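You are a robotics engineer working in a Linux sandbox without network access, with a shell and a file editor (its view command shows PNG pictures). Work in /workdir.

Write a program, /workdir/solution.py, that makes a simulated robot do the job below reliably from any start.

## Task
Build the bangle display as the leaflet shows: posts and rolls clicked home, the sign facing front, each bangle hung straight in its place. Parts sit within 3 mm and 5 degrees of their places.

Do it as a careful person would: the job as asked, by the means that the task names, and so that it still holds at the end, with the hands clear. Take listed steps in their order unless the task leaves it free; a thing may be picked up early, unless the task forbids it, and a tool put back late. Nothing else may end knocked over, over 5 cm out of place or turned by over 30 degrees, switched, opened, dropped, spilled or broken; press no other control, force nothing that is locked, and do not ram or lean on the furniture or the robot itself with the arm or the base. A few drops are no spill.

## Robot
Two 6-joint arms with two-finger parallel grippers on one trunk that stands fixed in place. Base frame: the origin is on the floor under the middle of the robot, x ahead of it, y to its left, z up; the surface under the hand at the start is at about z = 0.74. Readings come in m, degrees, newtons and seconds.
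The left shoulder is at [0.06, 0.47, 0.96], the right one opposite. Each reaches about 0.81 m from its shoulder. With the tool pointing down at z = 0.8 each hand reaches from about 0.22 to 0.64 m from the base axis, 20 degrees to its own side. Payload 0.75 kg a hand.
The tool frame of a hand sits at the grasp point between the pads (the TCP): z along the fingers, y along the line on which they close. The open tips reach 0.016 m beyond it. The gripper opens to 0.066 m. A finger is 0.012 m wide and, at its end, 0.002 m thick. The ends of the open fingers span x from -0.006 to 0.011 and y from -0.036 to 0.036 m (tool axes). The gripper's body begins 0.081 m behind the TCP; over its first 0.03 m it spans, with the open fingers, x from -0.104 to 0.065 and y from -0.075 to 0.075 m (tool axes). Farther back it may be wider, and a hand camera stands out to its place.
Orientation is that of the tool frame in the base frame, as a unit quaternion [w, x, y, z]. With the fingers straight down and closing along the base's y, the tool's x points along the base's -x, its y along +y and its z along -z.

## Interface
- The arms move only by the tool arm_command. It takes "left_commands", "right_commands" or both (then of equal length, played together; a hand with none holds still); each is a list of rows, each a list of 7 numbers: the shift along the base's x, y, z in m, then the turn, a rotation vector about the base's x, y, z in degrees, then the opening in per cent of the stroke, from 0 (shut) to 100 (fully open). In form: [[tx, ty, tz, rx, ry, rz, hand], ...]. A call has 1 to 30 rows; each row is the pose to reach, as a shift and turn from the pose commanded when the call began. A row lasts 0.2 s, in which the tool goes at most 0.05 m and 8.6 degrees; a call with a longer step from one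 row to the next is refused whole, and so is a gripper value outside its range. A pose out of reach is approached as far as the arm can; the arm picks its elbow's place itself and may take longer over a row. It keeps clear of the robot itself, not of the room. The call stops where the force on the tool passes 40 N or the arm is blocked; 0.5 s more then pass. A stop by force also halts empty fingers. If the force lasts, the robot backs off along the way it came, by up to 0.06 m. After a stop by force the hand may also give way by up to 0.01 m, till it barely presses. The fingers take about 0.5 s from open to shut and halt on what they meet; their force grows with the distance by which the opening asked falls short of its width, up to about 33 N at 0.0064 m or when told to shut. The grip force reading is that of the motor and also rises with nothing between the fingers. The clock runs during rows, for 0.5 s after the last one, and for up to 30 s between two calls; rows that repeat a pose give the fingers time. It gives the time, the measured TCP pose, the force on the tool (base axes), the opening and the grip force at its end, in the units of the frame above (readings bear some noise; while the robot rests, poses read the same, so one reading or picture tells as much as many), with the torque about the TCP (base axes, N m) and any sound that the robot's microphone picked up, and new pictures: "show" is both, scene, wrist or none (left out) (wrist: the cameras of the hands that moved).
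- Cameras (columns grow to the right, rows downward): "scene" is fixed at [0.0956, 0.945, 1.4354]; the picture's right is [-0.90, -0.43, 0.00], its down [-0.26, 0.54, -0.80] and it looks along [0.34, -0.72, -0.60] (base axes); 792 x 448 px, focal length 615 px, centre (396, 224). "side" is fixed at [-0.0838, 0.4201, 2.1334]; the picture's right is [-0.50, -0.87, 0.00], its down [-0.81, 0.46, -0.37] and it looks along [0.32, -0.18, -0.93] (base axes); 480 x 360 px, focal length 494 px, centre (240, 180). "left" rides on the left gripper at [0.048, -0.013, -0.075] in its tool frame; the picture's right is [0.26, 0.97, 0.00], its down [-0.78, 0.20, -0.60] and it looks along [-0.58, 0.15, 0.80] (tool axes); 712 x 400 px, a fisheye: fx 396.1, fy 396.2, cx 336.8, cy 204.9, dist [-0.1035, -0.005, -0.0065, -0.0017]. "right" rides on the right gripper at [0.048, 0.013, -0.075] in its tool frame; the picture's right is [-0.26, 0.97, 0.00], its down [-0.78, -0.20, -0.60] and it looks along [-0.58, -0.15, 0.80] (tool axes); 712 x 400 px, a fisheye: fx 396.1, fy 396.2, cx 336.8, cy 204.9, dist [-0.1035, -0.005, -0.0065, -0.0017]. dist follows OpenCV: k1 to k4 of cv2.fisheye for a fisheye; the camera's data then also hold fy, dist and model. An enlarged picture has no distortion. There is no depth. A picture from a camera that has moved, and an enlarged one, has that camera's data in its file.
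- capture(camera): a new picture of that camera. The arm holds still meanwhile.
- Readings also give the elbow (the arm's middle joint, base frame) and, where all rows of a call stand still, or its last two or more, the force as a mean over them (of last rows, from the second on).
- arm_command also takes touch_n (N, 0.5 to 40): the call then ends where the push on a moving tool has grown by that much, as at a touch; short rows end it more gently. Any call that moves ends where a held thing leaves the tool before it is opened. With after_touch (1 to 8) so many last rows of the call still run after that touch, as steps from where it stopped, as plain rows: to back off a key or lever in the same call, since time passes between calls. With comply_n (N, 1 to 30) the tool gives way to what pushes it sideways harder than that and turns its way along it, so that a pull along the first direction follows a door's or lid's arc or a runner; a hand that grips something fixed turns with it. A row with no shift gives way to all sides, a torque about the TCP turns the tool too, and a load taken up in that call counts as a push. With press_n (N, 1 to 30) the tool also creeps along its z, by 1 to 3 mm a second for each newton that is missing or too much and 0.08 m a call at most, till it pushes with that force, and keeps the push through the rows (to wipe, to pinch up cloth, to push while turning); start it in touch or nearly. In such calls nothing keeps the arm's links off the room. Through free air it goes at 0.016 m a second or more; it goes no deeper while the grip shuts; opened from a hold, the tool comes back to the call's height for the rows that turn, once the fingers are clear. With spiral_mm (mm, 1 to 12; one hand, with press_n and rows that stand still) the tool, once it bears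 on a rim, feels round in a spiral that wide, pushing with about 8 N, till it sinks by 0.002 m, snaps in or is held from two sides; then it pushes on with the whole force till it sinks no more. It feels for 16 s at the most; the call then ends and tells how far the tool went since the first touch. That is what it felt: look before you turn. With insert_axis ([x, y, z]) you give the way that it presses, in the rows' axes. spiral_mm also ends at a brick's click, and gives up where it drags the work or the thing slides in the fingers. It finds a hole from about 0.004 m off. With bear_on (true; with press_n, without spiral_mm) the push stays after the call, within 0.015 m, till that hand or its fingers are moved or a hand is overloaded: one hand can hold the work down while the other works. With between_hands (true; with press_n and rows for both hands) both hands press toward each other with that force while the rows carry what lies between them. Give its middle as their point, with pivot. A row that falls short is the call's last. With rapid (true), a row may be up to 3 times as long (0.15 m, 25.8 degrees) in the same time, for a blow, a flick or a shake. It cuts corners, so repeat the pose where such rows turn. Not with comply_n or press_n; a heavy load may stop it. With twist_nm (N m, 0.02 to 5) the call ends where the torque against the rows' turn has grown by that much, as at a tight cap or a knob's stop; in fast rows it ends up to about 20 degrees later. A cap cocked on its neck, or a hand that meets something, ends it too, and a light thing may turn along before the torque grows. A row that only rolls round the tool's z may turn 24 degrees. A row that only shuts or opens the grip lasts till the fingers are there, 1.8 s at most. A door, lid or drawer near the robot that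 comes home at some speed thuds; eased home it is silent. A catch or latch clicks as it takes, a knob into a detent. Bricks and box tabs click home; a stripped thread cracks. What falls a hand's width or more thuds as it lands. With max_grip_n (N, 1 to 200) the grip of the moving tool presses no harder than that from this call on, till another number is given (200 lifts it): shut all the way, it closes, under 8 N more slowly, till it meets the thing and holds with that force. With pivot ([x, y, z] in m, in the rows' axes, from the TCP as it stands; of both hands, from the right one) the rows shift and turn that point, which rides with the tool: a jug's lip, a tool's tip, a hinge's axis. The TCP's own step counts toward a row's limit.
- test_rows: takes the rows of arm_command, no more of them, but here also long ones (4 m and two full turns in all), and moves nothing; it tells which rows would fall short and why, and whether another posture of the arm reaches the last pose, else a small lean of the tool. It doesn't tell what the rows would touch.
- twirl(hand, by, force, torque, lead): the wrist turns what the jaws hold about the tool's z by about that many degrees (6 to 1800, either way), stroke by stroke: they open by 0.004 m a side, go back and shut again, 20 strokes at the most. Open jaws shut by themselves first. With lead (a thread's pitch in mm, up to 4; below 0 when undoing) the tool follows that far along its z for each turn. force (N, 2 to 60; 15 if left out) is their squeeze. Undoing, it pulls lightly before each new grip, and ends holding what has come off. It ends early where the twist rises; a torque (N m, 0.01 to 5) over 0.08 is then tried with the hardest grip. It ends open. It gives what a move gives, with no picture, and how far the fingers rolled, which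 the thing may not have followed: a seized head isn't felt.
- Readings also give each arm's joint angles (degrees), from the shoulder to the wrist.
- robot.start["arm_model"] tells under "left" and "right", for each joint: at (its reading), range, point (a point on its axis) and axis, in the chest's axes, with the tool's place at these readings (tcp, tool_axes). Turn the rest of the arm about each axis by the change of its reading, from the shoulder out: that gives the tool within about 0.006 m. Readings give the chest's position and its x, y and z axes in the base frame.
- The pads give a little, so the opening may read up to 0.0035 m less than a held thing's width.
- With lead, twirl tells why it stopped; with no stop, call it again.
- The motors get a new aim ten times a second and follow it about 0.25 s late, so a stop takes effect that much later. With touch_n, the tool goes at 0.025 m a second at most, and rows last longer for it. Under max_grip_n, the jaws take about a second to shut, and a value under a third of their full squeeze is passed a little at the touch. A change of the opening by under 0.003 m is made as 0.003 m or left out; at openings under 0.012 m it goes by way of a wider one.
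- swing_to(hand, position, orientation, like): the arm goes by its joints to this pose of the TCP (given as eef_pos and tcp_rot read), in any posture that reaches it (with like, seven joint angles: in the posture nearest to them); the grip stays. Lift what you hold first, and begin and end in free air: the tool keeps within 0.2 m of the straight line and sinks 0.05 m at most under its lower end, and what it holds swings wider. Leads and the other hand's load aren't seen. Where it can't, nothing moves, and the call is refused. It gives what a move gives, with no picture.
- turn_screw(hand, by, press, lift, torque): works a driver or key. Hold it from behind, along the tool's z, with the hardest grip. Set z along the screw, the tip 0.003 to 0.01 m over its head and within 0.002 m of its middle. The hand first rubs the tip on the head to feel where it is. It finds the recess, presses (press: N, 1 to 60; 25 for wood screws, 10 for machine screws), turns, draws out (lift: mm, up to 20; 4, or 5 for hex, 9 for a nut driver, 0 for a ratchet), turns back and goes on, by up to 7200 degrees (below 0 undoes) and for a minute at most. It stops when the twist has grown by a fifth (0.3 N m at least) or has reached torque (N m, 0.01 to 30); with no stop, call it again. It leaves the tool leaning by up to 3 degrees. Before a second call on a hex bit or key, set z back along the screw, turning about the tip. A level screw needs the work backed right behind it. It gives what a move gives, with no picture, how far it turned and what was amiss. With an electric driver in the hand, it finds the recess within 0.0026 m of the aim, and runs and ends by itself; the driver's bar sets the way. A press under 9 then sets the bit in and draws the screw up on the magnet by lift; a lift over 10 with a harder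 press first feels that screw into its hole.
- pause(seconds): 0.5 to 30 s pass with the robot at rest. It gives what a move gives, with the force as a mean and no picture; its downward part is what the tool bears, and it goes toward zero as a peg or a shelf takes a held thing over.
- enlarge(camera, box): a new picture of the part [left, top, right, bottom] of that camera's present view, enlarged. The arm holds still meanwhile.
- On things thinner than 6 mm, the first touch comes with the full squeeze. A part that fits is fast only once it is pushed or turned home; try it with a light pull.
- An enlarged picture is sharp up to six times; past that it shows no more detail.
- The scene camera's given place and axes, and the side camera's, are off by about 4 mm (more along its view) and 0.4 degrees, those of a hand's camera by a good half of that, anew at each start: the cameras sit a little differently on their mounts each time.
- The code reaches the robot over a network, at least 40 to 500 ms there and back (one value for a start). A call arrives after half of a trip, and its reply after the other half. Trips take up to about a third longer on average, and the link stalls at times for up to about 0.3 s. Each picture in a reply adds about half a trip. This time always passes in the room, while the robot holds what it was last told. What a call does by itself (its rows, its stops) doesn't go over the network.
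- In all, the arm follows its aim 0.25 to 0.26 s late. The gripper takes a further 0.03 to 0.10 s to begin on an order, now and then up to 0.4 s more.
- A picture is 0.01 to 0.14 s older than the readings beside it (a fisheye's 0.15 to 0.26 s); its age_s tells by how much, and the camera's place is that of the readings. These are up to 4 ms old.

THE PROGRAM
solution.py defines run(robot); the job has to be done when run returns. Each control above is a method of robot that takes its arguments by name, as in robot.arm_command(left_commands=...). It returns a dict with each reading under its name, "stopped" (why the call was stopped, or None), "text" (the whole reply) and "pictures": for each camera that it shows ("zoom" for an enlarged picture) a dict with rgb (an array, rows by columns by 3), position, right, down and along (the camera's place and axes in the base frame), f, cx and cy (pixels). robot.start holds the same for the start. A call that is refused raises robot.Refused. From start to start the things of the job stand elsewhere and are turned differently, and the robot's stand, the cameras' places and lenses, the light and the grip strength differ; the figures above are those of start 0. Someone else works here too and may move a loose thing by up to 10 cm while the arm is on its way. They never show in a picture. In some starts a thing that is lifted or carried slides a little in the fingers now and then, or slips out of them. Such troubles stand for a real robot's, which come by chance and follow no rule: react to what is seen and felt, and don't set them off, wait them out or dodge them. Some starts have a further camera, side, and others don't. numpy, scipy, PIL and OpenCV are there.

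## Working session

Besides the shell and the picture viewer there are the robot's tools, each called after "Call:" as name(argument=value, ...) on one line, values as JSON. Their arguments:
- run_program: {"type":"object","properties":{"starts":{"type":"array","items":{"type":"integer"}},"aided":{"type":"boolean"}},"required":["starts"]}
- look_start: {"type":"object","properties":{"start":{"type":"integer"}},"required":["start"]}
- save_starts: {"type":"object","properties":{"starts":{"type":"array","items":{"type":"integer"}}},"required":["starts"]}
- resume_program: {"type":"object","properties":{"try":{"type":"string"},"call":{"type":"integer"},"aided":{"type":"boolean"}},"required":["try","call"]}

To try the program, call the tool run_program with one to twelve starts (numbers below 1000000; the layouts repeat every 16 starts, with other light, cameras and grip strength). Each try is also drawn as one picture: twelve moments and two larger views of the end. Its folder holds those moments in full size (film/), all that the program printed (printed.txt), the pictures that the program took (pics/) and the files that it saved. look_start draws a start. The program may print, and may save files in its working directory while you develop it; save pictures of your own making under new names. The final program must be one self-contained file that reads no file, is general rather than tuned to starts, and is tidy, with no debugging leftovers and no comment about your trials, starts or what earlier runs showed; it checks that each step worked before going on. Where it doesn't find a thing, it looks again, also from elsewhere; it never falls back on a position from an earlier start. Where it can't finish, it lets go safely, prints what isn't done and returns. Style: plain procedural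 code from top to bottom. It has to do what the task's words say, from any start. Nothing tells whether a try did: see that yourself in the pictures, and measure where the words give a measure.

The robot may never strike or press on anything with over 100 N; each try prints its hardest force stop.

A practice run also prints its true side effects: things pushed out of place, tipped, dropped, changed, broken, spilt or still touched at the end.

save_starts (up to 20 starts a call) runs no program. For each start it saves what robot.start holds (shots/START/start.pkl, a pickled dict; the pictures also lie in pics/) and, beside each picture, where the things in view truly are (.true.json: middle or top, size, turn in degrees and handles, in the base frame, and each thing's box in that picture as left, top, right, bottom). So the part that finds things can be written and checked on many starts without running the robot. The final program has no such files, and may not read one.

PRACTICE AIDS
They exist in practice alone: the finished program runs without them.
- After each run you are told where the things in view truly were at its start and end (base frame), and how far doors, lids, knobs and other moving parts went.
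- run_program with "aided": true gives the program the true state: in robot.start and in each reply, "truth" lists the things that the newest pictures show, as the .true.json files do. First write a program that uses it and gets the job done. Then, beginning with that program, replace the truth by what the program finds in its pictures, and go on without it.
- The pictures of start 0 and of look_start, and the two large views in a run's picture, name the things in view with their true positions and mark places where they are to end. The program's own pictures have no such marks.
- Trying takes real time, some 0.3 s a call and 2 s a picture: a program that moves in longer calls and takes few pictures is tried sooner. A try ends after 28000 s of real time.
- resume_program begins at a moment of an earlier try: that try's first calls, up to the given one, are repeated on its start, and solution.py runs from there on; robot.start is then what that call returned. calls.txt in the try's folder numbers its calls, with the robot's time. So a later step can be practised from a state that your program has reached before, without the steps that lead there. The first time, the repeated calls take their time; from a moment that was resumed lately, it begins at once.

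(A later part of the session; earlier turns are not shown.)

```bash
cd /workdir && cat src/f_find.py
```

```text
# ---------------------------------------------------------------- looking

def camera(hand, q=None):
    return tool(hand, q) @ ARM[hand]["mount"]


def camera_pose(picture):
    R = np.column_stack([picture["right"], picture["down"], picture["along"]])
    return pose(Rotation.from_matrix(R).as_matrix(), picture["position"])


def dress(picture, hand):
    """Adds to a hand camera's picture its pose, its colour layers and what hides the room in it."""
    picture = dict(picture, hand=hand, q=ARM[hand]["q"], T=camera(hand), screens=arm_things(OTHER[hand]))
    STATE[hand, "table"] = prepare(picture, STATE.get((hand, "table")))
    picture["free"] = unhidden(picture, hand_things(tool(hand), ARM[hand]["width"])[1:], 0.02)
    if "dist" in picture:
        rows, columns = np.indices(picture["free"].shape)
        picture["free"][np.hypot(columns - picture["cx"], rows - picture["cy"]) > 0.9 * picture["f"]] = 0
        if ARM[hand]["width"] > OPEN - 0.003:
            STATE[hand, "lens"] = dict(picture, T=pose())
    return picture


def look(robot, hand, points=None):
    """A picture from the hand's camera: whole, or enlarged round the points."""
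    if points is None:
        return dress(robot.capture(camera=hand)["pictures"][hand], hand)
    lens = STATE[hand, "lens"]
    pixels, size = project(lens, carry(inverse(camera(hand)), points)), np.array(lens["free"].shape[::-1])
    half = np.clip(np.ptp(pixels, axis=0).max() / 2 + 35, 90, size[1] / 2)
    middle = np.clip((pixels.min(0) + pixels.max(0)) / 2, half, size - half)
    reply = robot.enlarge(camera=hand, box=[int(v) for v in (*(middle - half), *(middle + half))])
    return dress(reply["pictures"]["zoom"], hand)


def fit_mount(hand, picture):
    """Corrects the camera's place on the hand by the fingertips in its picture; returns the doubt that is left."""
    arm = ARM[hand]
    picture = dict(dress(picture, hand), T=arm["mount"], screens=[], free=np.ones(picture["rgb"].shape[:2], np.float32))
    tips = [(FINGERS[side][:1], shift(0, side * arm["width"] / 2, 0)) for side in (-1, 1)]
    motion, share, _ = fit([picture], tips, [], spread(0.003, 0.2 * DEG), arm["mount"][:3, 3])
    if share < 0.4:
        return 0.003
    arm["mount"] = inverse(motion) @ arm["mount"]
    return 0.0008


def loose():
    return [placed(name) for name in PLACES if name not in BUILT]


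def error_levers(hand, q):
    """How the camera's pose against the plinth follows from the errors of both arms and of the plinth's pose."""
    T = camera(hand, q)
    eye, H, k = T[:3, 3], np.zeros((6, 39)), 18 * (hand == "right")
    H[:, k:k + 6] = levers(hand, q, eye)
    H[:, k + 6:k + 12] = np.eye(6)
    H[:3, k + 9:k + 12] = np.cross(np.eye(3), eye - SHOULDER[hand]).T
    H[:3, k + 12:k + 15] = H[3:, k + 15:k + 18] = T[:3, :3]
    H[:, 36:] = -np.eye(6)[:, [0, 1, 5]]
    H[:3, 38] = -np.cross(Z, eye - PLACES["plinth"][:3, 3])
    return H, H[:, k:k + 6] @ np.diag(PLAY ** 2) @ H[:, k:k + 6].T + spread(0.0006, 0.1 * DEG)


def sighting(picture, group, slack):
    """Fits the group to a picture whose pose is as unsure as the calibration and that slack make it."""
    H, noise = error_levers(picture["hand"], picture["q"])
    return fit([picture], group, loose(), H @ STATE["doubt"] @ H.T + noise + slack, picture["T"][:3, 3])


def anchor(picture):
    """Takes the picture's true pose from the display that it shows, and improves the calibration by it."""
    hand, group = picture["hand"], [placed(name) for name in BUILT]
    picture["T"] = camera(hand, picture["q"])
    marks = np.concatenate([carry(PLACES[name], marks_of(name)) for name in BUILT])
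    if sample(picture["free"], project(picture, marks)).sum() < 3.5:
        return False
    for slack in (spread(0.001, 0.2 * DEG), spread(0.006, 1.2 * DEG)):
        motion, share, left = sighting(picture, group, slack)
        if share > 0.55:
            break
    else:
        return False
    H, noise = error_levers(hand, picture["q"])
    noise = noise + 3 * left
    miss = twist_between(picture["T"], inverse(motion) @ picture["T"])
    if miss @ np.linalg.solve(H @ STATE["doubt"] @ H.T + noise, miss) > 40:
        STATE["doubt"][36:, 36:] += np.diag([0.005, 0.005, 2 * DEG]) ** 2
    gain = STATE["doubt"] @ H.T @ np.linalg.inv(H @ STATE["doubt"] @ H.T + noise)
    STATE["doubt"] = STATE["doubt"] - gain @ H @ STATE["doubt"]
    errors = gain @ miss
    for (each, arm), error in zip(ARM.items(), errors[:36].reshape(2, 18)):
        arm["offsets"] = arm["offsets"] + error[:6]
        arm["base"] = twisted(arm["base"], error[6:12], SHOULDER[each])
        arm["mount"] = arm["mount"] @ pose(turn(error[15:]), error[12:15])
        if arm["held"]:
            PLACES[arm["held"]] = tool(each) @ inverse(arm["grasp"])
    nudge = twisted(pose(), np.r_[errors[36:38], 0, 0, 0, errors[38]], PLACES["plinth"][:3, 3])
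    for name in BUILT:
        PLACES[name] = nudge @ PLACES[name]
    picture["T"] = nudge @ inverse(motion) @ picture["T"]
    return True


def marks_of(name):
    """Some points spread over a thing, in its own frame."""
    beads = BEADS[name][:, :3]
    if name == "plinth":
        return np.array([(x, y, 25) for x in (-68, -20, 45, 68) for y in (-83, 0, 83)]) * MM
    if name == "sign":
        return np.array([(x, y, z) for x in (-7, 0) for y in (-38, -13, 13, 38) for z in (2, 20, 38)]) * MM
    return beads[np.linspace(0, len(beads) - 1, min(len(beads), 16)).astype(int)]


def view_point(hand, names, before):
    """Cost and posture from which the hand's camera sees the things best, from another side than before."""
    marks = [carry(PLACES[name], marks_of(name)) for name in names]
    middle = 0.65 * marks[0].mean(0) + 0.35 * marks[-1].mean(0)
    count, lens = 5000, STATE[hand, "lens"]
    ways = about(2, RANDOM.uniform(0, 2 * np.pi, count)) @ about(1, RANDOM.uniform(12, 72, count) * DEG) @ Z
    spots = RANDOM.uniform((-0.15, -0.22, 1), (0.15, 0.05, 1), (count, 3)) + 0.03 * SIDE[hand] * X
    R = axes(RANDOM.normal(size=(count, 3)), -ways) @ np.swapaxes(axes(Y, spots), 1, 2)
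    eyes = pose(R, middle + ways * RANDOM.uniform(0.19, 0.33, (count, 1)))
    q = np.r_[postures(hand, eyes @ inverse(ARM[hand]["mount"])).reshape(-1, 6), ARM[hand]["q"][None]]
    eyes = np.r_[np.repeat(eyes, 2, 0), camera(hand)[None]]
    ways, far = unit(eyes[:, :3, 3] - middle), np.linalg.norm(eyes[:, :3, 3] - middle, axis=1)
    trips = np.nan_to_num(travel(q, ARM[hand]["q"]))
    cost = 0.4 * strain(q) + 1.2 * trips + 0.3 * (trips > 0) + 7 * far + 9 * (far > 0.36)
    cost += 1.5 * ramp(ways[:, 2], 0.8, 1) + 1.5 * ramp(-ways[:, 2], -0.5, -0.3)
    for picture in before:
        cost += np.interp(abs(ways @ unit(picture["T"][:3, 3] - middle)), (0.3, 0.85, 0.98), (0, 4.2, 9))
    live = np.argsort(cost)[:np.isfinite(cost).sum()]
    things = room() + arm_things(OTHER[hand])
    for ahead in STATE["lane"] if ARM[OTHER[hand]]["held"] else []:
        things += arm_things(OTHER[hand], ahead)
    live = live[np.minimum(*arm_clearance(hand, q[live], OPEN, things)) > 0.026][:400]
    if not len(live):
        return np.inf, None
    for name, points, weight in zip(names, marks, (9, 4)):
        inside = sample(lens["free"], project(lens, carry(inverse(eyes[live]), points))) > 0.5
        hiding = room(name) + arm_things(OTHER[hand]) + ([placed(name)] if name == "sign" else [])
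        seen = in_sight(np.repeat(eyes[live, :3, 3], len(points), 0), np.tile(points, (len(live), 1)), hiding,
                        -0.0062 if name == "sign" else 0.0).reshape(inside.shape)
        cost[live] += weight * (1 - (seen & inside).mean(1))
        if name == "sign":
            cost[live] += 3 * ramp(-abs(ways[live] @ PLACES[name][:3, 0]), -0.5, -0.2)
    best = live[cost[live].argmin()]
    return cost[best], q[best]


def close_look(robot, hands, names, before):
    """Brings the best placed of the hands to a good view of the things and takes an enlarged picture."""
    _, q, hand = min((view_point(hand, names, before) + (hand,) for hand in hands), key=score)
    if q is None:
        raise Setback(f"no view of the {names[0]}")
    if abs(q - ARM[hand]["q"]).max() > 0 or ARM[hand]["opening"] < OPEN:
        go(robot, hand, q, OPEN)
    return look(robot, hand, np.concatenate([carry(PLACES[name], marks_of(name)) for name in names]))


# ---------------------------------------------------------------- finding things

AREA = np.array([(0.17, -0.65), (0.92, 0.75)])    # the corners of the table's part in which things are sought
AKIN = {"cream": "marble", "marble": "cream", "wood": "orange", "orange": "wood", "purple": "pink", "pink": "purple"}


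def corners_of(name):
    signs = [(i, j, k) for i in (-1, 1) for j in (-1, 1) for k in (-1, 1)]
    solids = [shape for shape in SHAPES[name] if shape["kind"] != "hole"]
    return np.concatenate([shape["centre"] + shape["half"] * signs for shape in solids])


def middle_of(name):
    return (corners_of(name).min(0) + corners_of(name).max(0)) / 2


def rests(name):
    """The ways in which a thing can rest on a flat top, centred over the origin."""
    side, edge = about(1, 90 * DEG), about(0, 90 * DEG)
    turns = {"bangle": [edge], "post": [side, edge], "roll": [np.eye(3), side], "sign": [np.eye(3), side]}
    for R in turns.get(kind_of(name), [np.eye(3)]):
        corners = corners_of(name) @ R.T
        low, high = corners.min(0), corners.max(0)
        yield pose(R, -np.r_[(low + high)[:2] / 2, low[2]]), high - low


def probes(name, rest):
    """Points within a thing, and which of them lie in its main shape."""
    if name == "leaflet":
        points = [(-0.096 + 0.5 * z, y, z) for y in np.linspace(-0.2, 0.2, 7) for z in (0.008, 0.05, 0.12, 0.2)]
        return np.array(points), np.ones(len(points), bool)
    sets = []
    for shape in SHAPES[name]:
        if shape["kind"] != "hole":
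            points = beads_in([shape])[:, :3]
            sets.append(points[::len(points) // 20 + 1])
        if shape["kind"] == "solid":
            rim = np.unique(np.r_[shape["a"], shape["b"]], axis=0)
            rim = rim[::len(rim) // 12 + 1]
            sets[-1] = np.r_[sets[-1], rim - (rim - shape["centre"]) / shape["half"] * 0.002]
    points = np.concatenate(sets)
    return carry(rest, points), np.arange(len(points)) < len(sets[0])


def surround(name, size):
    """Pairs of points (low, high) just beside a thing that rests on the table."""
    if name == "leaflet":
        beside = [(-0.11, y, 0) for y in np.linspace(-0.2, 0.2, 8)]
        return np.array([beside + [(x, y, 0) for x in (-0.1, -0.08, -0.06) for y in (-0.225, 0.225)]] * 2)
    if kind_of(name) == "bangle":
        beside = np.concatenate([about(2, np.arange(n) * 2 * np.pi / n) @ X * r for r, n in ((0.02, 6), (0.047, 14))])
    else:
        (a, b), along = size[:2] / 2 + 0.006, np.linspace(-0.7, 0.7, 5)
        beside = np.array([p for s in (-1, 1) for t in along for p in ((s * a, t * b, 0), (t * a, s * b, 0))])
    return np.array([beside, beside + size[2] * Z])


def likeness(name, views, within, beside, T):
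    """How well the thing's colours, and the table beside it, fit at each pose in the views (picture, free pixels)."""
    own, (points, main) = SHAPES[name][0]["colour"], within
    sums = np.zeros((4, len(T)))
    for picture, free in views:
        pixels = project(picture, carry(T, points))
        seen, like = sample(free, pixels), sample(layer(picture, own), pixels)
        like[:, ~main] = np.maximum(0.6 * like, sample(layer(picture, "wood"), pixels))[:, ~main]
        sums[:2] += [(seen * like).mean(1), seen.mean(1)]
        if len(beside):
            low, high = (project(picture, carry(T, level)) for level in beside)
            seen = np.minimum(sample(free, low), sample(free, high))
            table = layer(picture, "table")
            odd = np.minimum(*(np.maximum(sample(layer(picture, own), p), 0.5 - 0.5 * sample(table, p))
                               for p in (low, high)))
            sums[2:] += [(seen * odd).mean(1), seen.mean(1)]
    if name == "leaflet":    # it faces the robot and stands nearer than the walls
        sums[0] *= ramp(T[:, 0, 0], 0.5, 0.8) * (1 - 0.3 * ramp(T[:, 0, 3], 0.7, 1.2))
    if len(beside):
        return sums[0] / (sums[1] + 0.15) - (sums[2] + 0.04) / (sums[3] + 0.15)
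    return sums[0] / (sums[1] + 0.5) - ramp(-carry(T, points)[..., 2].min(1), 0.002 - TABLE, 0.02 - TABLE)


def views_for(name, pictures):
    """Each picture with the pixels that tell about the thing: no other thing covers them, or none of its colour."""
    own = SHAPES[name][0]["colour"]
    others = [placed(other) for other in PLACES if other not in (name, "leaflet")]
    alike = [([shape for shape in shapes if shape.get("colour") in (own, AKIN.get(own))], T) for shapes, T in others]
    alike += [(STAND, pose())] + [placed(other) for other in {"leaflet"} & set(PLACES) - {name}]
    return [(picture, picture["free"] * unhidden(picture, alike + picture["screens"], 0.006)
             * np.maximum(unhidden(picture, others, 0.006), layer(picture, own))) for picture in pictures]


def evolve(merit_of, T, step, rounds):
    """The best merit and pose that a random search finds from these poses on."""
    for shrink in np.geomspace(1, 0.08, rounds):
        best = T[np.argsort(-merit_of(T))[:30]]
        many, twists = np.repeat(best, 16, 0), RANDOM.normal(size=(480, 6)) * step * shrink
        T = np.r_[best, pose(turn(twists[:, 3:]) @ many[:, :3, :3], many[:, :3, 3] + twists[:, :3])]
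    merit = merit_of(T)
    return merit.max(), T[merit.argmax()]


def colour_votes(name, views, spots):
    """For each spot, in how many of the views it shows the thing's colour, and in how many it shows at all."""
    votes = np.zeros((2, len(spots)))
    for picture, free in views:
        pixels = project(picture, spots.reshape(-1, 300, 3))
        seen = sample(free, pixels).ravel() > 0.5
        votes += [seen & (sample(layer(picture, SHAPES[name][0]["colour"]), pixels).ravel() > 0.5), seen]
    return votes


def tries_at(seeds, points, R):
    """Poses with these turns that lay one of the points on one of the seeds."""
    inner = points[RANDOM.integers(len(points), size=len(R))]
    return pose(R, seeds[RANDOM.integers(len(seeds), size=len(R))] - (R @ inner[..., None])[..., 0])


def within_plinth(name, T):
    beads = BEADS[name][None]
    return name in STEPS and clearance(carry(T, beads[..., :3]), beads[0, :, 3], [placed("plinth")])[0] < -0.004


def search(name, pictures):
    """For each way of resting on the table, the likeness and pose of the thing in the pictures; the best first."""
    views, found = views_for(name, pictures), []
    spots = RANDOM.uniform((*AREA[0], TABLE + 0.008), (*AREA[1], TABLE + 0.008), (90000, 3))
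    seeds = spots[colour_votes(name, views, spots)[0] > 0]
    for rest, size in rests(name) if len(seeds) > 2 else []:
        within, beside = probes(name, rest), surround(name, size)
        T = tries_at(seeds, within[0], about(2, RANDOM.uniform(0, 2 * np.pi, 2500)))
        T[:, 2, 3] = TABLE
        step = np.array([size[:2].max() / 12, size[:2].max() / 12, 0, 0, 0, 0.15])
        merit, T = evolve(lambda T: likeness(name, views, within, beside, T), T, step, 6)
        if merit > 0.3 and not within_plinth(name, T @ rest):
            found.append((merit, T @ rest))
    return sorted(found, key=score, reverse=True)


def search_freely(name, pictures):
    """The same for a thing that may lie, lean or hang in any way; this takes views from two sides."""
    views, rest = views_for(name, pictures), shift(*-middle_of(name))
    spots = np.r_[RANDOM.uniform((*AREA[0], TABLE), (*AREA[1], TABLE + 0.04), (150000, 3)),
                  RANDOM.uniform((-0.14, -0.16, 0), (0.14, 0.16, 0.24), (150000, 3)) + PLACES["plinth"][:3, 3]]
    shown, seen = colour_votes(name, views, spots)
    seeds, within = spots[(shown > 1) & (shown > 0.6 * seen)], probes(name, rest)
    if len(seeds) < 3:
        return []
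    tries = [tries_at(seeds, within[0], random_turns(3000)) for _ in range(3)]
    found = [evolve(lambda T: likeness(name, views, within, [], T), T, np.repeat([0.006, 0.2], 3), 14) for T in tries]
    return sorted(((merit, T @ rest) for merit, T in found if merit > 0.35), key=score, reverse=True)


def reversals(name, T):
    """The poses with nearly the same outline as this one."""
    halves = {"plinth": [Z], "post": [X, Z / 2, unit(X + Y)], "sign": [X, Y, Z]}.get(kind_of(name), [])
    return [T] + [T @ twisted(pose(), np.r_[0, 0, 0, half * np.pi], middle_of(name)) for half in halves]


def lettering(picture, T):
    """How well the sign's face toward the camera agrees with this pose: letters high on its front, a blank back."""
    facing = -unit(picture["T"][:3, 3] - carry(T, 0.02 * Z)) @ T[:3, 0]
    bands = []
    for heights in (range(23, 33), range(7, 17)):
        points = carry(T, np.array([(-6.1 * np.sign(facing), y, z) for y in range(-32, 33) for z in heights]) * MM)
        pixels = project(picture, points)
        seen = in_sight(picture["T"][:3, 3], points, room("sign") + picture["screens"], 0.002)
        seen &= sample(picture["free"], pixels).ravel() > 0.5
        light = sample(picture["lab"], pixels)[seen, 0, 0]
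        bands.append(np.mean(light > np.percentile(light, 25) + 12) if seen.sum() > 100 else 0)
    if abs(facing) < 0.15:
        return 0.0
    return bands[0] - bands[1] if facing > 0 else 0.1 - max(bands)


def agreement(name, pictures, T):
    """The share of the thing's points in sight that show its colour."""
    shape = SHAPES[name][0]
    points, votes = carry(T, beads_in([shape])[:, :3]), []
    for picture in pictures:
        pixels = project(picture, points)
        seen = in_sight(picture["T"][:3, 3], points, room(name) + picture["screens"], 0.001)
        seen &= sample(picture["free"], pixels).ravel() > 0.5
        like = cv2.dilate(layer(picture, AT_EDGES.get(shape["colour"], shape["colour"]), 0.2), np.ones((5, 5)))
        votes += list(sample(like, pixels).ravel()[seen])
    return np.mean(votes) if len(votes) > 2 else 0.0


def refine(name, pictures, T, doubt):
    """The share of the thing's outline that the pictures show near this pose, and its pose there."""
    middle = carry(T, BEADS[name][:, :3].mean(0))
    motion, share, _ = fit(pictures, [(SHAPES[name], T)], room(name), doubt, middle)
    return share * ramp(agreement(name, pictures, motion @ T), 0.3, 0.7), motion @ T


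def refine_widely(name, pictures, T, doubt):
    """The same, with a wider search where the first one shows little."""
    found = [refine(name, pictures, T, doubt)]
    for wider in (4, 12):
        if max(found, key=score)[0] < 0.75:
            found.append(refine(name, pictures, refine(name, pictures, T, doubt * wider)[1], doubt))
    return max(found, key=score)


def right_way(name, pictures, T):
    """Of the poses with this outline, the one that the pictures bear out, and whether they leave no doubt."""
    poses, votes, doubt = reversals(name, T), [], spread(0.002, DEG)
    if len(poses) == 1:
        return T, True
    if kind_of(name) == "post":
        doubt[:3, :3] += np.outer(T[:3, 2], T[:3, 2]) * 0.007 ** 2
    for U in poses:
        fits = [(picture, *refine(name, [picture], U, doubt)) for picture in pictures]
        votes.append(sum(lettering(picture, V) + 0.03 * V[2, 2] if name == "sign" else share
                         for picture, share, V in fits))
    best = np.argmax(votes)
    return refine(name, pictures, poses[best], doubt)[1] if best else T, np.diff(np.sort(votes))[-1] > 0.045


def flat(metres, radians):
    """The doubt in the pose of a thing that rests on a flat top."""
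    return np.diag([metres, metres, 0.002, DEG, DEG, radians]) ** 2


def look_round(robot):
    """Pictures from high over the table, each aimed at what has been seen least."""
    pictures = []
    for hand, side in SIDE.items():
        park(robot, OTHER[hand])
        spots = np.array([(x, side * y, TABLE)
                          for x in np.linspace(0.21, 0.8, 12) for y in np.linspace(-0.16, 0.52, 12)])
        wanted = 1.3 - ramp(spots[:, 0], 0.5, 0.8)
        for _ in range(4):
            places = RANDOM.uniform((0.24, 0, 1.07), (0.52, 0.45, 1.07), (500, 3)) * (1, side, 1)
            heading, lean = RANDOM.uniform((-120, -35), (120, 20), (500, 2)).T * DEG
            q = postures(hand, pose(about(2, heading) @ about(1, np.pi - lean), places))
            q = q[strain(q) < 1.2]
            gap, height = arm_clearance(hand, q, OPEN, room() + arm_things(OTHER[hand]))
            q, lens = q[(gap > 0.028) & (height > 0.29)], STATE[hand, "lens"]
            local = carry(inverse(camera(hand, q)), spots)
            sees = sample(lens["free"], project(lens, local)) * ramp(-np.linalg.norm(local, axis=2), -0.8, -0.5)
            best = np.argmax(sees @ wanted / wanted.sum() - 0.12 * travel(q, ARM[hand]["q"]))
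            go(robot, hand, q[best], OPEN)
            pictures.append(look(robot, hand))
            wanted *= 1 - 0.75 * sees[best]
    return pictures


def find_plinth(pictures):
    """Finds the plinth by its outline and sockets, and moves all that is built on it along."""
    before = {name: PLACES.pop(name) for name in BUILT if name in PLACES}
    choices = []
    for picture in pictures:
        for _, T in search("plinth", [picture]):
            for PLACES["plinth"] in reversals("plinth", T):
                _, share, _ = sighting(picture, [placed("plinth")], spread(0.004, DEG))
                choices.append((share, PLACES.pop("plinth"), picture))
    PLACES.update(before)
    share, T, picture = max(choices, key=score, default=(0, None, None))
    if share < (0.5 if before else 0.7):
        return False
    if before:
        T = min(reversals("plinth", T), key=lambda U: apart(U, before["plinth"])[1])
    PLACES.update({name: T @ inverse(before["plinth"]) @ place for name, place in before.items()}, plinth=T)
    STATE["doubt"][36:, 36:] += np.diag([0.02, 0.02, 5 * DEG]) ** 2
    return anchor(picture)


def place_pictures(pictures):
    """Calibrates on the pictures that show the display, and tells whether some do."""
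    anchored = sum(anchor(picture) for picture in pictures) if "plinth" in PLACES else 0
    for picture in pictures:
        picture["T"] = camera(picture["hand"], picture["q"])
    return anchored > 1


def find_missing(pictures, freely):
    for name in SHAPES:
        if name not in PLACES:
            found = search(name, pictures)
            if freely and name in STEPS and max(found, key=score, default=[0])[0] < 0.5:
                found = search_freely(name, pictures) + found
            for _, T in found[:1]:
                PLACES[name] = T


def survey(robot):
    """Finds the plinth, calibrates both arms on it, and finds all else that is not where it was."""
    for _ in range(3):
        pictures = look_round(robot)
        if place_pictures(pictures) or find_plinth(pictures) and place_pictures(pictures):
            for name in [name for name in STEPS if name in PLACES and name not in BUILT]:
                if agreement(name, pictures, PLACES[name]) < 0.4:
                    del PLACES[name]
            find_missing(pictures, STATE["part"] is not None)
            if len(PLACES) == len(SHAPES):
                return
    if "plinth" not in PLACES:
        raise Setback("the plinth is not to be found")


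def height_of(name, T):
    """How far a part's lowest point is over the table."""
    return (carry(T, BEADS[name][:, :3])[:, 2] - BEADS[name][:, 3]).min() - TABLE


def locate(robot, name):
    """Finds out exactly how a loose part lies, looking again from elsewhere until that is beyond doubt."""
    pictures = []
    for _ in range(5):
        if name not in PLACES:
            break
        picture = close_look(robot, SIDE, [name], pictures[-2:])
        pictures.append(picture)
        anchor(picture)
        fits = [refine(name, [picture], T, flat(0.004, 3 * DEG)) for _, T in search(name, [picture])]
        if len(pictures) > 1 and max(fits, key=score, default=[0])[0] < 0.8:
            fits = [(0.9 * share, T) for share, T in fits]
            fits += [refine_widely(name, pictures[-3:], T, spread(0.003, 4 * DEG))
                     for _, T in search_freely(name, pictures[-3:]) + [(0, PLACES[name])]]
        share, T = max(fits, key=score, default=(0, None))
        if share > 0.8 - 0.07 * len(pictures):
            T, sure = right_way(name, pictures[-3:], T)
            PLACES[name] = moved(T, -height_of(name, T) * Z) if height_of(name, T) < 0.007 else T
            whole = sample(picture["free"], project(picture, carry(T, marks_of(name)))).mean() > 0.7
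            if sure and whole or len(pictures) > 2:
                return
        elif agreement(name, [picture], PLACES[name]) < 0.3:
            wider = search(name, [look(robot, picture["hand"])])
            if wider and wider[0][0] > 0.45:
                PLACES[name], pictures = wider[0][1], []
    PLACES.pop(name, None)
    raise Setback(f"the {name} is not to be found")


def swivelled(name, pictures):
    """The pose that the pictures bear out best if a held part has swivelled between the pads."""
    T = tool(holder_of(name))
    poses = [twisted(PLACES[name], np.r_[0, 0, 0, angle * DEG * T[:3, 1]], carry(T, (0.004, 0, 0.008)))
             for angle in range(-104, 105, 8)]
    return max(poses, key=lambda U: agreement(name, pictures, U))


def observe(robot, name, hands, doubt):
    """Measures a part's pose against the display from two sides."""
    holder, pictures, anchored = holder_of(name), [], []
    for _ in range(5):
        picture = close_look(robot, hands, [name, STEPS[name][0]], pictures[-1:] if len(anchored) > 1 else pictures)
        pictures.append(picture)
        if anchor(picture):
            anchored.append((picture, inverse(PLACES["plinth"]) @ picture["T"], ARM[holder or "left"]["q"]))
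        if len(anchored) < 2:
            continue
        steady = [dict(each, T=(tool(holder) @ inverse(tool(holder, q)) if holder else pose()) @ PLACES["plinth"] @ T)
                  for each, T, q in anchored]
        share, T = refine_widely(name, steady, PLACES[name], doubt)
        if holder and share < 0.6:
            share, T = refine_widely(name, steady, swivelled(name, steady), doubt)
        if share > 0.6:
            turned, sure = right_way(name, steady, T)
            PLACES[name] = turned if sure else T
            if holder:
                ARM[holder]["grasp"] = inverse(PLACES[name]) @ tool(holder)
            return
    raise Setback(f"the {name} is not seen where it should be")
```

```bash
cd /workdir && cat src/g_job.py; cat dev/hooks.py; cat dev/mk dev/ed.py dev/lg dev/res
```

```text
# ---------------------------------------------------------------- taking and passing parts

def close_on(robot, hand, name, grasp, width, doubt):
    """From the standoff: makes sure where the part is, goes in and grips it."""
    arm, other = ARM[hand], ARM[OTHER[hand]]
    share, T = refine_widely(name, [look(robot, hand)], PLACES[name], doubt)
    if share < np.interp(np.linalg.norm((T - PLACES[name])[:3] @ [*middle_of(name), 1]), (0, 0.025), (0.45, 0.8)):
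        raise Setback(f"the {name} is not where it was")
    target = T @ grasp
    if other["held"]:
        seen = inverse(T) @ tool(OTHER[hand])
        if clearance(*hand_beads(grasp[None], width + 0.022), hand_things(seen, other["width"]))[0] < -0.002:
            other["grasp"] = seen
            raise Setback(f"the {name} has shifted in the fingers")
    glide(robot, hand, backed(target, 0.025), opening=width + 0.022)
    ease(robot, hand, target, target[:3, 2], 0.0014, 0.007)
    grip(robot, hand, 0)
    if not width - 0.0037 < arm["width"] < width + 0.0025:
        raise Setback(f"the grip missed the {name}")
    arm.update(held=name, grasp=grasp)
    other["held"] = None


def let_go(robot, hand):
    """Opens the fingers a little and draws them back."""
    arm = ARM[hand]
    arm["held"] = None
    grip(robot, hand, arm["width"] + 0.016)
    glide(robot, hand, backed(tool(hand), STANDOFF), 0.005)


def take_out(robot, hand, offsets):
    start = tool(hand)
    for offset in offsets:
        glide(robot, hand, moved(start, offset))


def touch(robot, name, choice):
    """Sets the shut fingertips just over a spot on a part; returns hand, grasp, posture and the stroke's ends."""
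    if not np.isfinite(choice[0]):
        raise Setback(f"no hand reaches the {name}")
    _, hand, start, end, grasp, q = choice
    park(robot, OTHER[hand])
    go(robot, hand, q, OPEN)
    share, T = refine_widely(name, [look(robot, hand)], PLACES[name], spread(0.002, DEG))
    if share < 0.55:
        raise Setback(f"the {name} is not where it was")
    start, end = T @ inverse(PLACES[name]) @ [start, end]
    grip(robot, hand, 0)
    return hand, grasp, ease(robot, hand, moved(start, 0.004 * Z), -Z, 0.0012, grasp=grasp), start, end


def drag(robot, name):
    """Slides a part that no grasp reaches over the table, bearing on it with the shut fingertips."""
    hand, grasp, q, start, end = touch(robot, name, choose_drag(name))
    poses = [moved(between(start, end, share), -0.001 * Z) for share in np.r_[0, 0, np.linspace(0, 1, 16)]]
    bear(robot, hand, q, poses, 2.5, grasp)
    take_out(robot, hand, [0.035 * Z])
    PLACES[name] = moved(PLACES[name], 0.6 * (end - start)[:3, 3])
    park(robot, hand)


def pick(robot, name):
    for _ in range(3):
        choice = choose_pick(name)
        if choice or height_of(name, PLACES[name]) > 0.002:
            break
        drag(robot, name)
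        locate(robot, name)
    if not choice:
        raise Setback(f"no grasp reaches the {name}")
    hand, grasp, width, q = choice
    STATE.setdefault((hand, name), []).append(q)
    offsets = way_out(name)
    park(robot, OTHER[hand])
    go(robot, hand, q, OPEN)
    close_on(robot, hand, name, grasp, width, flat(0.003, 2 * DEG))
    take_out(robot, hand, offsets)


def pass_on(robot, name, grasp, width, ours, theirs):
    giver = holder_of(name)
    taker = OTHER[giver]
    park(robot, taker)
    go(robot, giver, ours)
    go(robot, taker, posture(taker, backed(PLACES[name] @ grasp, STANDOFF), theirs), OPEN)
    close_on(robot, taker, name, grasp, width, spread(0.003, 3 * DEG))
    let_go(robot, giver)
    park(robot, giver)


def set_down(robot, name):
    hand = holder_of(name)
    park(robot, OTHER[hand])
    T, q = choose_rest(name, hand)
    go(robot, hand, q)
    try:
        hover(robot, hand, T, 0.002, 0.008)
    finally:
        let_go(robot, hand)


# ---------------------------------------------------------------- putting parts in their places

def hover(robot, hand, T, within, short=0.0):
    """Brings the held part to a pose from above."""
    return ease(robot, hand, T, -Z, within, short, ARM[hand]["grasp"])


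def bear(robot, hand, q, poses, forces, grasp):
    """Takes the part in that grasp along the poses, pressing it down with the forces."""
    path = [q]
    for T in poses:
        path.append(posture(hand, T @ grasp, path[-1]))
    forces = np.broadcast_to(forces, len(poses))
    pushes = [pressing(hand, p, T[:3, 3], -force * Z) for p, T, force in zip(path[1:], poses, forces)]
    play(robot, hand, [aim + push for aim, push in zip(led(hand, path)[1:], pushes + pushes[-1:])])
    return path[-1]


def press(robot, hand, q, T, grasp, most, snaps):
    """Presses down at a pose, harder and harder, until there are more snaps or the fingers slide; then eases off."""
    for force in np.arange(4, most + 1, 2):
        if STATE["snaps"] > snaps or (tool(hand) @ inverse(grasp))[2, 3] < T[2, 3] - 0.005:
            break
        bear(robot, hand, q, [T] * 2, [force - 1, force], grasp)
    bear(robot, hand, q, [T] * 3, [force / 2, force / 4, 0], grasp)


def height_over_seat(name):
    return PLACES[name][2, 3] - seat(name)[2, 3]


def sight_in(robot, hand, name, T):
    """Holds the part at a pose against its seat, by what the other hand's camera sees."""
    for _ in range(4):
        hover(robot, hand, seat(name) @ T, 0.002)
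        observe(robot, name, [OTHER[hand]], spread(0.003, 2.5 * DEG))
        miss = twist_between(PLACES[name], seat(name) @ T)
        metres, radians = np.linalg.norm(miss[:3] * [1, 1, 0.4]), np.linalg.norm(miss[3:])
        if radians > 20 * DEG:
            raise Setback(f"the {name} sits askew in the fingers")
        if metres < 0.005 and radians < 3 * DEG:
            return


def slot_sign(robot, hand):
    """Leads the sign in by one corner: against the slot's back, then against its end, then upright and down."""
    side = 1 if (tool(hand)[:3, 2] @ seat("sign")[:3, 1]) < 0 else -1
    sight_in(robot, hand, "sign", leaning(side, -2.5, -4, 28, 6, 7))
    stages = [(-2.5, -4, 17, 6, 7), (-2.5, -4, 12, 6, 7), (1.5, -4, 11, 6, 7), (1.2, -4, 9, 0, 7), (0, 1.5, 8, 0, 6),
              (0, 0.5, 5, 0, 0), (0, 0, 0, 0, 0)]
    q, grasp = hover(robot, hand, seat("sign") @ leaning(side, *stages[0]), 0.0009), ARM[hand]["grasp"]
    poses = [seat("sign") @ leaning(side, *stage)
             for a, b in zip(stages, stages[1:]) for stage in np.linspace(a, b, 8)[1:]]
    q = bear(robot, hand, q, poses, 2, grasp)
    if height_over_seat("sign") > 0.0036:
        raise Setback("the sign does not go in")
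    bear(robot, hand, q, [seat("sign")] * 5, [4, 6, 6, 3, 0], grasp)


def push_on(robot, hand, name):
    """Sets a post in its socket or a roll on its post, sighting anew where it meets the rim, and presses it home."""
    depth, snaps = 0.014 if kind_of(name) == "post" else 0.010, STATE["snaps"]
    sight_in(robot, hand, name, lead_in(name)[0])
    for count in range(5):
        sight_in(robot, hand, name, shift(0, 0, depth + 0.012))
        aim = seat(name) @ pose(p=about(2, RANDOM.uniform(0, 2 * np.pi)) @ X * 0.0012 * (count > 1))
        q, grasp = hover(robot, hand, moved(aim, (depth + 0.005) * Z), 0.0008), ARM[hand]["grasp"]
        q = bear(robot, hand, q, [moved(aim, z * Z) for z in np.linspace(0.004, -0.007, 8) + depth], 1, grasp)
        if height_over_seat(name) < 0.74 * depth:
            q = bear(robot, hand, q, [moved(aim, z * Z) for z in np.linspace(depth - 0.008, 0, 5)], 2, grasp)
            if height_over_seat(name) < 0.0065:
                return press(robot, hand, q, aim, grasp, 20, snaps)
        take_out(robot, hand, [0.012 * Z])
    raise Setback(f"the {name} does not go in")


def press_home(robot, name):
    """Presses a part that stands in its place home, with the shut fingertips on its top."""
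    top, snaps = carry(PLACES[name], corners_of(name)[:, 2].max() * Z), STATE["snaps"]
    hand, grasp, q, T, _ = touch(robot, name, choose_touch(name, top[None], np.zeros(1), np.zeros(3)))
    q = bear(robot, hand, q, [moved(T, z * Z) for z in np.linspace(0.003, -0.002, 4)], 1, grasp)
    press(robot, hand, q, moved(T, -0.002 * Z), grasp, 26, snaps)
    take_out(robot, hand, [0.035 * Z])
    park(robot, hand)


def hang(robot, hand, name):
    """Threads a bangle on its roll and lowers it till it all but rests there."""
    way = lead_in(name)
    sight_in(robot, hand, name, way[0])
    glide(robot, hand, seat(name) @ way[0] @ ARM[hand]["grasp"], 0.006)
    glide(robot, hand, seat(name) @ way[2] @ ARM[hand]["grasp"], 0.006)
    sight_in(robot, hand, name, shift(0, 0, 0.006))
    hover(robot, hand, seat(name), 0.0008, 0.003)


def put(robot, name):
    """Takes the held part to its place and lets go; an unfit grasp is changed, hand to hand or on the table."""
    for changes in range(4):
        hand = holder_of(name)
        arm = ARM[hand]
        cost, turns, q = rate(hand, name, seat(name), arm["grasp"][None], np.array([arm["width"]]), True)
        if cost[0] < PASSING + 4 * changes + 2:
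            break
        passing = choose_pass(name, hand)
        if passing:
            pass_on(robot, name, *passing)
        else:
            set_down(robot, name)
            locate(robot, name)
            pick(robot, name)
    else:
        raise Setback(f"the {name} cannot be brought to its place")
    arm["grasp"], STATE["lane"] = turns[0] @ arm["grasp"], q[0]
    park(robot, OTHER[hand])
    go(robot, hand, q[0, 0])
    if name == "sign":
        slot_sign(robot, hand)
    elif kind_of(name) == "bangle":
        hang(robot, hand, name)
    else:
        push_on(robot, hand, name)
    let_go(robot, hand)
    park(robot, hand)
    PLACES[name] = seat(name)


# ---------------------------------------------------------------- the job

def sits(name, metres, degrees):
    """Whether a part is that close to its seat."""
    T, S = PLACES[name], seat(name)
    if kind_of(name) == "bangle":
        gap = np.linalg.norm((T - S)[:3, 3] * [1, 1, 0.6]), np.arccos(min(abs(T[:3, 1] @ S[:3, 1]), 1))
    else:
        gap = min((apart(T @ each, S) for each in likenesses(name)), key=lambda gap: gap[1])
    return gap[0] < metres and gap[1] < degrees * DEG


def is_home(name):
    """Whether as many fits have snapped as there are up to this part."""
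    return name in FITS and STATE["snaps"] > FITS.index(name)


def press_all_home(robot, last):
    """Presses on the tops of the posts and rolls up to that one, as long as a snap is missing."""
    fits = FITS[:FITS.index(last) + 1]
    for name in fits[::-1]:
        if not is_home(last) and name not in [STEPS[each][0] for each in fits]:
            press_home(robot, name)
    if not is_home(last):
        raise Setback("a fit has not snapped home")


def build_in(robot, name):
    """Does whatever is left to do for a part, and checks how it sits."""
    limits = np.array((0.006, 8) if name in FITS else (0.0022, 3.5))
    if not holder_of(name) and not is_home(name):
        locate(robot, name)
        if not sits(name, *0.7 * limits):
            pick(robot, name)
    if holder_of(name):
        put(robot, name)
    if is_home(name):
        PLACES[name] = seat(name)
    observe(robot, name, SIDE, spread(0.002, 2 * DEG))
    if not sits(name, *limits):
        raise Setback(f"the {name} sits badly")
    if name in FITS and not is_home(name):
        press_all_home(robot, name)
        PLACES[name] = seat(name)
        observe(robot, name, SIDE, spread(0.002, 2 * DEG))
    BUILT.append(name)


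def check_all(robot):
    """Looks once more at the parts that only rest in their places, and takes one that is off from those built."""
    press_all_home(robot, FITS[-1])
    for name in [name for name in STEPS if name not in FITS and name != BUILT[-1]]:
        BUILT.remove(name)
        STATE["part"] = name
        observe(robot, name, SIDE, spread(0.002, 2 * DEG))
        if not sits(name, 0.0026, 4.2):
            raise Setback(f"the {name} has shifted")
        BUILT.append(name)


def free_hands(robot, keep):
    """Takes both hands out into free air and parks the empty ones; a part is laid down unless it is to be kept."""
    for hand in sorted(SIDE, key=lambda hand: ARM[hand]["held"] is not None):
        arm = ARM[hand]
        name = arm["held"]
        things = room(name) + arm_things(OTHER[hand])
        cramped = min(arm_clearance(hand, arm["q"][None], arm["width"], things, name and (name, arm["grasp"]))) < 0.012
        try:
            if name and not is_home(name):
                take_out(robot, hand, way_out(name) if cramped else [])
            elif cramped or name:
                let_go(robot, hand)
        except Setback as setback:
            print(f"Setback: {setback}.")
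        if arm["held"] and not keep:
            set_down(robot, name)
        if not arm["held"]:
            park(robot, hand)


def begin(robot):
    for store in (ARM, PLACES, STATE):
        store.clear()
    BUILT[:] = ["plinth"]
    STATE.update(part=None, misses=0, snaps=0)
    for hand in SIDE:
        mount = inverse(read_tool(robot.start, hand)) @ camera_pose(robot.start["pictures"][hand])
        ARM[hand] = dict(offsets=np.zeros(6), base=pose(), mount=mount, trim=np.zeros(6), way=np.zeros(6),
                         opening=OPEN, held=None, grasp=None, adrift=True)
    note(robot.start)
    doubts = []
    for hand, arm in ARM.items():
        arm["aim"] = arm["q"] - sag(hand, arm["q"])
        doubts += [DEG, 3 * DEG, 0.008, 0.4 * DEG, fit_mount(hand, robot.start["pictures"][hand]), 0.3 * DEG]
        dress(robot.start["pictures"][hand], hand)
    STATE["doubt"] = np.diag(np.repeat(doubts + [0], 3) ** 2)


def build(robot, troubled):
    """Goes through the steps in their order; after a setback it frees the hands, looks round and tries again."""
    for _ in range(25):
        try:
            if troubled:
                free_hands(robot, STATE["misses"] % 2 == 1)
                if not any(arm["held"] for arm in ARM.values()):
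                    survey(robot)
            for name in STEPS:
                if name not in BUILT:
                    STATE.update(part=name, misses=STATE["misses"] * (STATE["part"] == name))
                    build_in(robot, name)
            check_all(robot)
            return
        except Setback as setback:
            print(f"Setback: {setback}.")
            STATE["misses"], troubled = STATE["misses"] + 1, True
            if STATE["misses"] > 9:
                return


def run(robot):
    begin(robot)
    build(robot, True)
    for _ in range(3):
        try:
            free_hands(robot, False)
            break
        except Setback as setback:
            print(f"Setback: {setback}.")
    undone = [name for name in STEPS if name not in BUILT]
    print("Not done: " + ", ".join(undone) + "." if undone else "The display is built.")


# ---- development hooks (not part of the final file)
import pickle, time, traceback, functools, os, copy
np.set_printoptions(suppress=True, linewidth=220, precision=2)
DEV = dict(n=0, log=[], t=0.0, truth={}, pic=0, fits=[], shots=[], depth=0)
def dlog(*a): DEV['log'].append(f"{DEV['n']:3d} " + ' ' * DEV['depth'] + ' '.join(map(str, a)))
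def tw(A, B):
    t = twist_between(A, B); return f"{t[:3]*1e3}mm {t[3:]/DEG}deg"
class Spy:
    def __init__(s, robot): s.r = robot; s.start = robot.start; s.Refused = robot.Refused
    def __getattr__(s, name):
        def f(**kw):
            r = getattr(s.r, name)(**kw); DEV['n'] += 1
            for t in r.get('truth') or []: DEV['truth'][t['name']] = t
            if 'time_s' in r: DEV['t'] = r['time_s']; DEV['fits'].append((DEV['n'], name, kw, {k: v for k, v in r.items() if k not in ('pictures', 'text')}, {h: {k: copy.copy(v) for k, v in a.items()} for h, a in ARM.items()}))
            extra = [l for l in r['text'].split('\n') if not l.startswith(('left', 'right', 'time_s', 'chest', 'stops so')) and name not in ('capture', 'enlarge') and l.strip()]
            if extra or r.get('stopped'): dlog('   >>', name, (r.get('stopped') or '')[:110], [e for e in extra if not e.startswith('stopped')])
            return r
        return f
def wrap(name, after=None, before=None):
    f = globals()[name]
    @functools.wraps(f)
    def g(*a, **k):
        if before: before(*a, **k)
        r = f(*a, **k)
        if after: after(r, *a, **k)
        return r
    globals()[name] = g
def section(name):
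    f = globals()[name]
    def g(*a, **k):
        dlog(name, *[x for x in a if isinstance(x, str)], f"t={DEV['t']:.0f}"); DEV['depth'] += 1
        try: return f(*a, **k)
        except Setback as e:
            if not getattr(e, 'told', 0): dlog('SETBACK', e); e.told = 1
            raise
        finally: DEV['depth'] -= 1
    globals()[name] = g
def overlay(tag, pictures, group, others):
    ims = []
    for c in pictures:
        im = c['rgb'].copy(); im[c['free'] < .5] = im[c['free'] < .5] // 2 + 20
        for g, col in (([(SHAPES[n], PLACES[n]) for n in BUILT if n in PLACES], (0, 255, 255)), (group, (255, 0, 0))):
            f = edge_profiles(c, g, others + c['screens'] if g is group else group + c['screens'], 2) if g else None
            if f:
                for u in f[1]: cv2.circle(im, (int(round(u[0])), int(round(u[1]))), 1, col, -1)
        ims.append(cv2.copyMakeBorder(im, 0, 712 - im.shape[0], 0, 712 - im.shape[1], 0) if len(pictures) > 1 else im)
    DEV['pic'] += 1; fn = f"o{DEV['n']:03d}_{DEV['pic']:03d}_{tag.replace(' ', '_')}.jpg"
    cv2.imwrite(fn, np.hstack(ims)[..., ::-1], [1, 85]); return fn
def a_refine(r, name, pictures, T, doubt):
    if DEV.get('quiet'): return
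    dlog('refine', name, len(pictures), f'{r[0]:.2f}', tw(T, r[1]), overlay(name, pictures, [(SHAPES[name], r[1])], room(name))[:8])
def b_anchor(p): DEV['share'] = 0; DEV['a'] = (camera(p['hand'], p['q']), PLACES['plinth'])
def a_sighting(r, *a): DEV['share'] = r[1]
def a_anchor(r, p):
    if DEV['share'] > 0 and (not r or np.linalg.norm(twist_between(DEV['a'][0], p['T'])[:3]) > .004 or DEV['share'] < .7): dlog('anchor', p['hand'], r, f"{DEV['share']:.2f}", tw(DEV['a'][0], p['T']), '' if r else overlay('anchor', [p], [], [])[:8])
def state(hand):
    a = ARM[hand]; n = a['held']
    return (f"part-seat {tw(seat(n), PLACES[n])} " if n else '') + f"F{a['force']} w{a['width']*1e3:.1f}"
def a_bear(r, robot, hand, q, poses, forces, grasp): dlog('bear', np.ravel(forces)[-1], len(poses), state(hand) if ARM[hand]['held'] else tw(poses[-1], tool(hand) @ inverse(grasp)) + state(hand))
def b_ease(*a, **k): DEV['e0'] = DEV['n']
def a_ease(r, robot, hand, T, way, within, short=0, grasp=pose()): dlog('ease', DEV['n'] - DEV['e0'], tw(T, tool(hand) @ inverse(grasp)), 'trim', ARM[hand]['trim'] / DEG)
def a_grip(r, robot, hand, o): dlog('grip', hand, f'{o*1e3:.0f} -> {ARM[hand]["width"]*1e3:.1f}', DEV['fits'][-1][3][hand + '_grip_force']) if o < .06 else 0
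def a_pick(r, name):
    if not r: return
    T = PLACES[name] @ r[1]; dlog('choice', r[0], 'z', T[:3, 2], 'y', T[:3, 1], 'at', (r[1][:3, 3] * 1e3).round(), (r[3] / DEG).round())
def a_go(r, robot, hand, goal, opening=None):
    e = (ARM[hand]['q'] - goal) / DEG
    if abs(e).max() > 2.5: dlog('go off', hand, e, (goal / DEG).round())
def a_swing(r, robot, hand, q): dlog('swing', hand)
def a_observe(r, robot, name, *a):
    t = DEV['truth'].get({'sign': 'name sign'}.get(name, name))
    dlog('observed', name, tw(seat(name), PLACES[name]), 'truth', t and (t['centre'], t['yaw'], t['tilt']))
def a_survey(r, robot):
    for n, T in PLACES.items():
        if STATE['part'] not in (None, n): continue
        t = DEV['truth'].get({'sign': 'name sign', 'plinth': 'marble plinth'}.get(n, n)); c = carry(T, (corners_of(n).min(0) + corners_of(n).max(0)) / 2)
        dlog('found', n, (c * 1e3).round(), t and ((c - t['centre']) * 1e3).round())
    for h, a in ARM.items() if STATE['part'] is None else []: dlog(h, a['offsets'] / DEG, tw(pose(p=SHOULDER[h]), a['base'] @ pose(p=SHOULDER[h])))
def slim(v): return {j: (w.astype(np.uint8) if j == 'free' else w) for j, w in v.items() if j not in ('lab', 'tone', 'layers', 'screens', 'rgb')} if isinstance(v, dict) and 'rgb' in v else v
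def snapshot(*a, **k):
    import gzip
    pickle.dump((DEV['n'], ARM, PLACES, BUILT, {k: slim(v) for k, v in STATE.items()}), gzip.open(f"state{DEV['n']:03d}.pkl", 'wb', 1))
def restore(f):
    import gzip
    try: n, A, P, B, S = pickle.load(gzip.open(f))
    except OSError: n, A, P, B, S = pickle.load(open(f, 'rb'))
    DEV['n'] = n
    for d, e in ((ARM, A), (PLACES, P), (STATE, S)): d.clear(); d.update(e)
    BUILT[:] = B
    for k, v in dict(part=None, snaps=len(set(B) & set(FITS))).items(): STATE.setdefault(k, v)
    for v in STATE.values():
        if isinstance(v, dict) and 'free' in v: v['free'] = v['free'].astype(np.float32)
def a_look(r, robot, hand, points=None):
    import gzip
    pickle.dump((dict(slim(r), rgb=r['rgb']), ARM, PLACES, BUILT, {k: v for k, v in STATE.items() if not (isinstance(v, dict) and 'free' in v)}), gzip.open(f"look{DEV['n']:03d}.pkl", 'wb', 1)); DEV['last'] = r
def b_locate(robot, name): pass
def a_locate(r, robot, name):
    DEV['quiet'] = 0; T = PLACES[name]; t = DEV['truth'].get({'sign': 'name sign'}.get(name, name)); c = carry(T, (corners_of(name).min(0) + corners_of(name).max(0)) / 2)
    dlog('located', name, (c * 1e3).round(), 'err', t and ((c - t['centre']) * 1e3).round(), 'z', T[:3, 2], overlay(name, [DEV['last']], [(SHAPES[name], T)], room(name))[:8])
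wrap('look', a_look); wrap('locate', a_locate, b_locate)
wrap('refine_widely', a_refine); wrap('sighting', a_sighting); wrap('anchor', a_anchor, b_anchor); wrap('bear', a_bear)
wrap('ease', a_ease, b_ease); wrap('grip', a_grip); wrap('choose_pick', a_pick); wrap('go', a_go); wrap('swing', a_swing); wrap('observe', a_observe); wrap('survey', a_survey)
for _n in ('build_in', 'pick', 'put', 'pass_on', 'push_on', 'slot_sign', 'hang', 'free_hands', 'check_all', 'press_home', 'drag'): wrap(_n, None, snapshot)
for _n in ('survey', 'build_in', 'locate', 'pick', 'pass_on', 'put', 'let_go', 'free_hands', 'press_home', 'set_down', 'check_all', 'drag'):
    if _n in globals(): section(_n)
_run = run
def run(robot):
    t0 = time.time()
    try: (globals().get('experiment') or _run)(Spy(robot))
    except Exception: dlog(' | '.join(l.strip() for l in traceback.format_exc().split('\n') if (l.startswith('  File') and not l.endswith(' g')) or not l.startswith(' ')).replace('File "solution.py", line ', ''))
    finally:
        dlog(f"end t={DEV['t']:.0f} real {time.time()-t0:.0f} cpu {time.process_time():.0f}", BUILT); pickle.dump(DEV['fits'], open('replies.pkl', 'wb')); open('log.txt', 'w').write('\n'.join(DEV['log']) + '\n')
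#!/bin/bash
cd /workdir; cat src/*.py dev/hooks.py "$@" > solution.py; python3 -c "exec(open('solution.py').read())"
def sub(p,a,b,n=1):
    p=p if '/' in p else __import__('glob').glob(f'/workdir/src/{p}*')[0]
    s=open(p).read(); assert a in s,(p,a[:60]); open(p,'w').write(s.replace(a,b) if n==0 else s.replace(a,b,n))
def cut(p,a,b,new):
    p=p if '/' in p else __import__('glob').glob(f'/workdir/src/{p}*')[0]
    s=open(p).read(); i=s.index(a); j=s.index(b,i) if b else len(s); open(p,'w').write(s[:i]+new+s[j:])
#!/bin/bash
# dev/lg RUN_START FROM TO [grep -v pattern]
awk -v a=$2 -v b=$3 '$1>=a && $1<=b' /workdir/runs/$1*/log.txt | grep -Ev "${4:-zzzz}" | sed 's/  */ /g; s/\[ /[/g; s/ \]/]/g' | cut -c1-${W:-170}
#!/bin/bash
# dev/res RUN CALL 'python body'
cd /workdir
f=$(ls -d runs/$1*/state$(printf %03d $2).pkl)
printf "def experiment(robot):\n    restore('/workdir/$f')\n" > /tmp/exp.py
echo "$3" | sed 's/^/    /' >> /tmp/exp.py
dev/mk /tmp/exp.py; dirname $f
```

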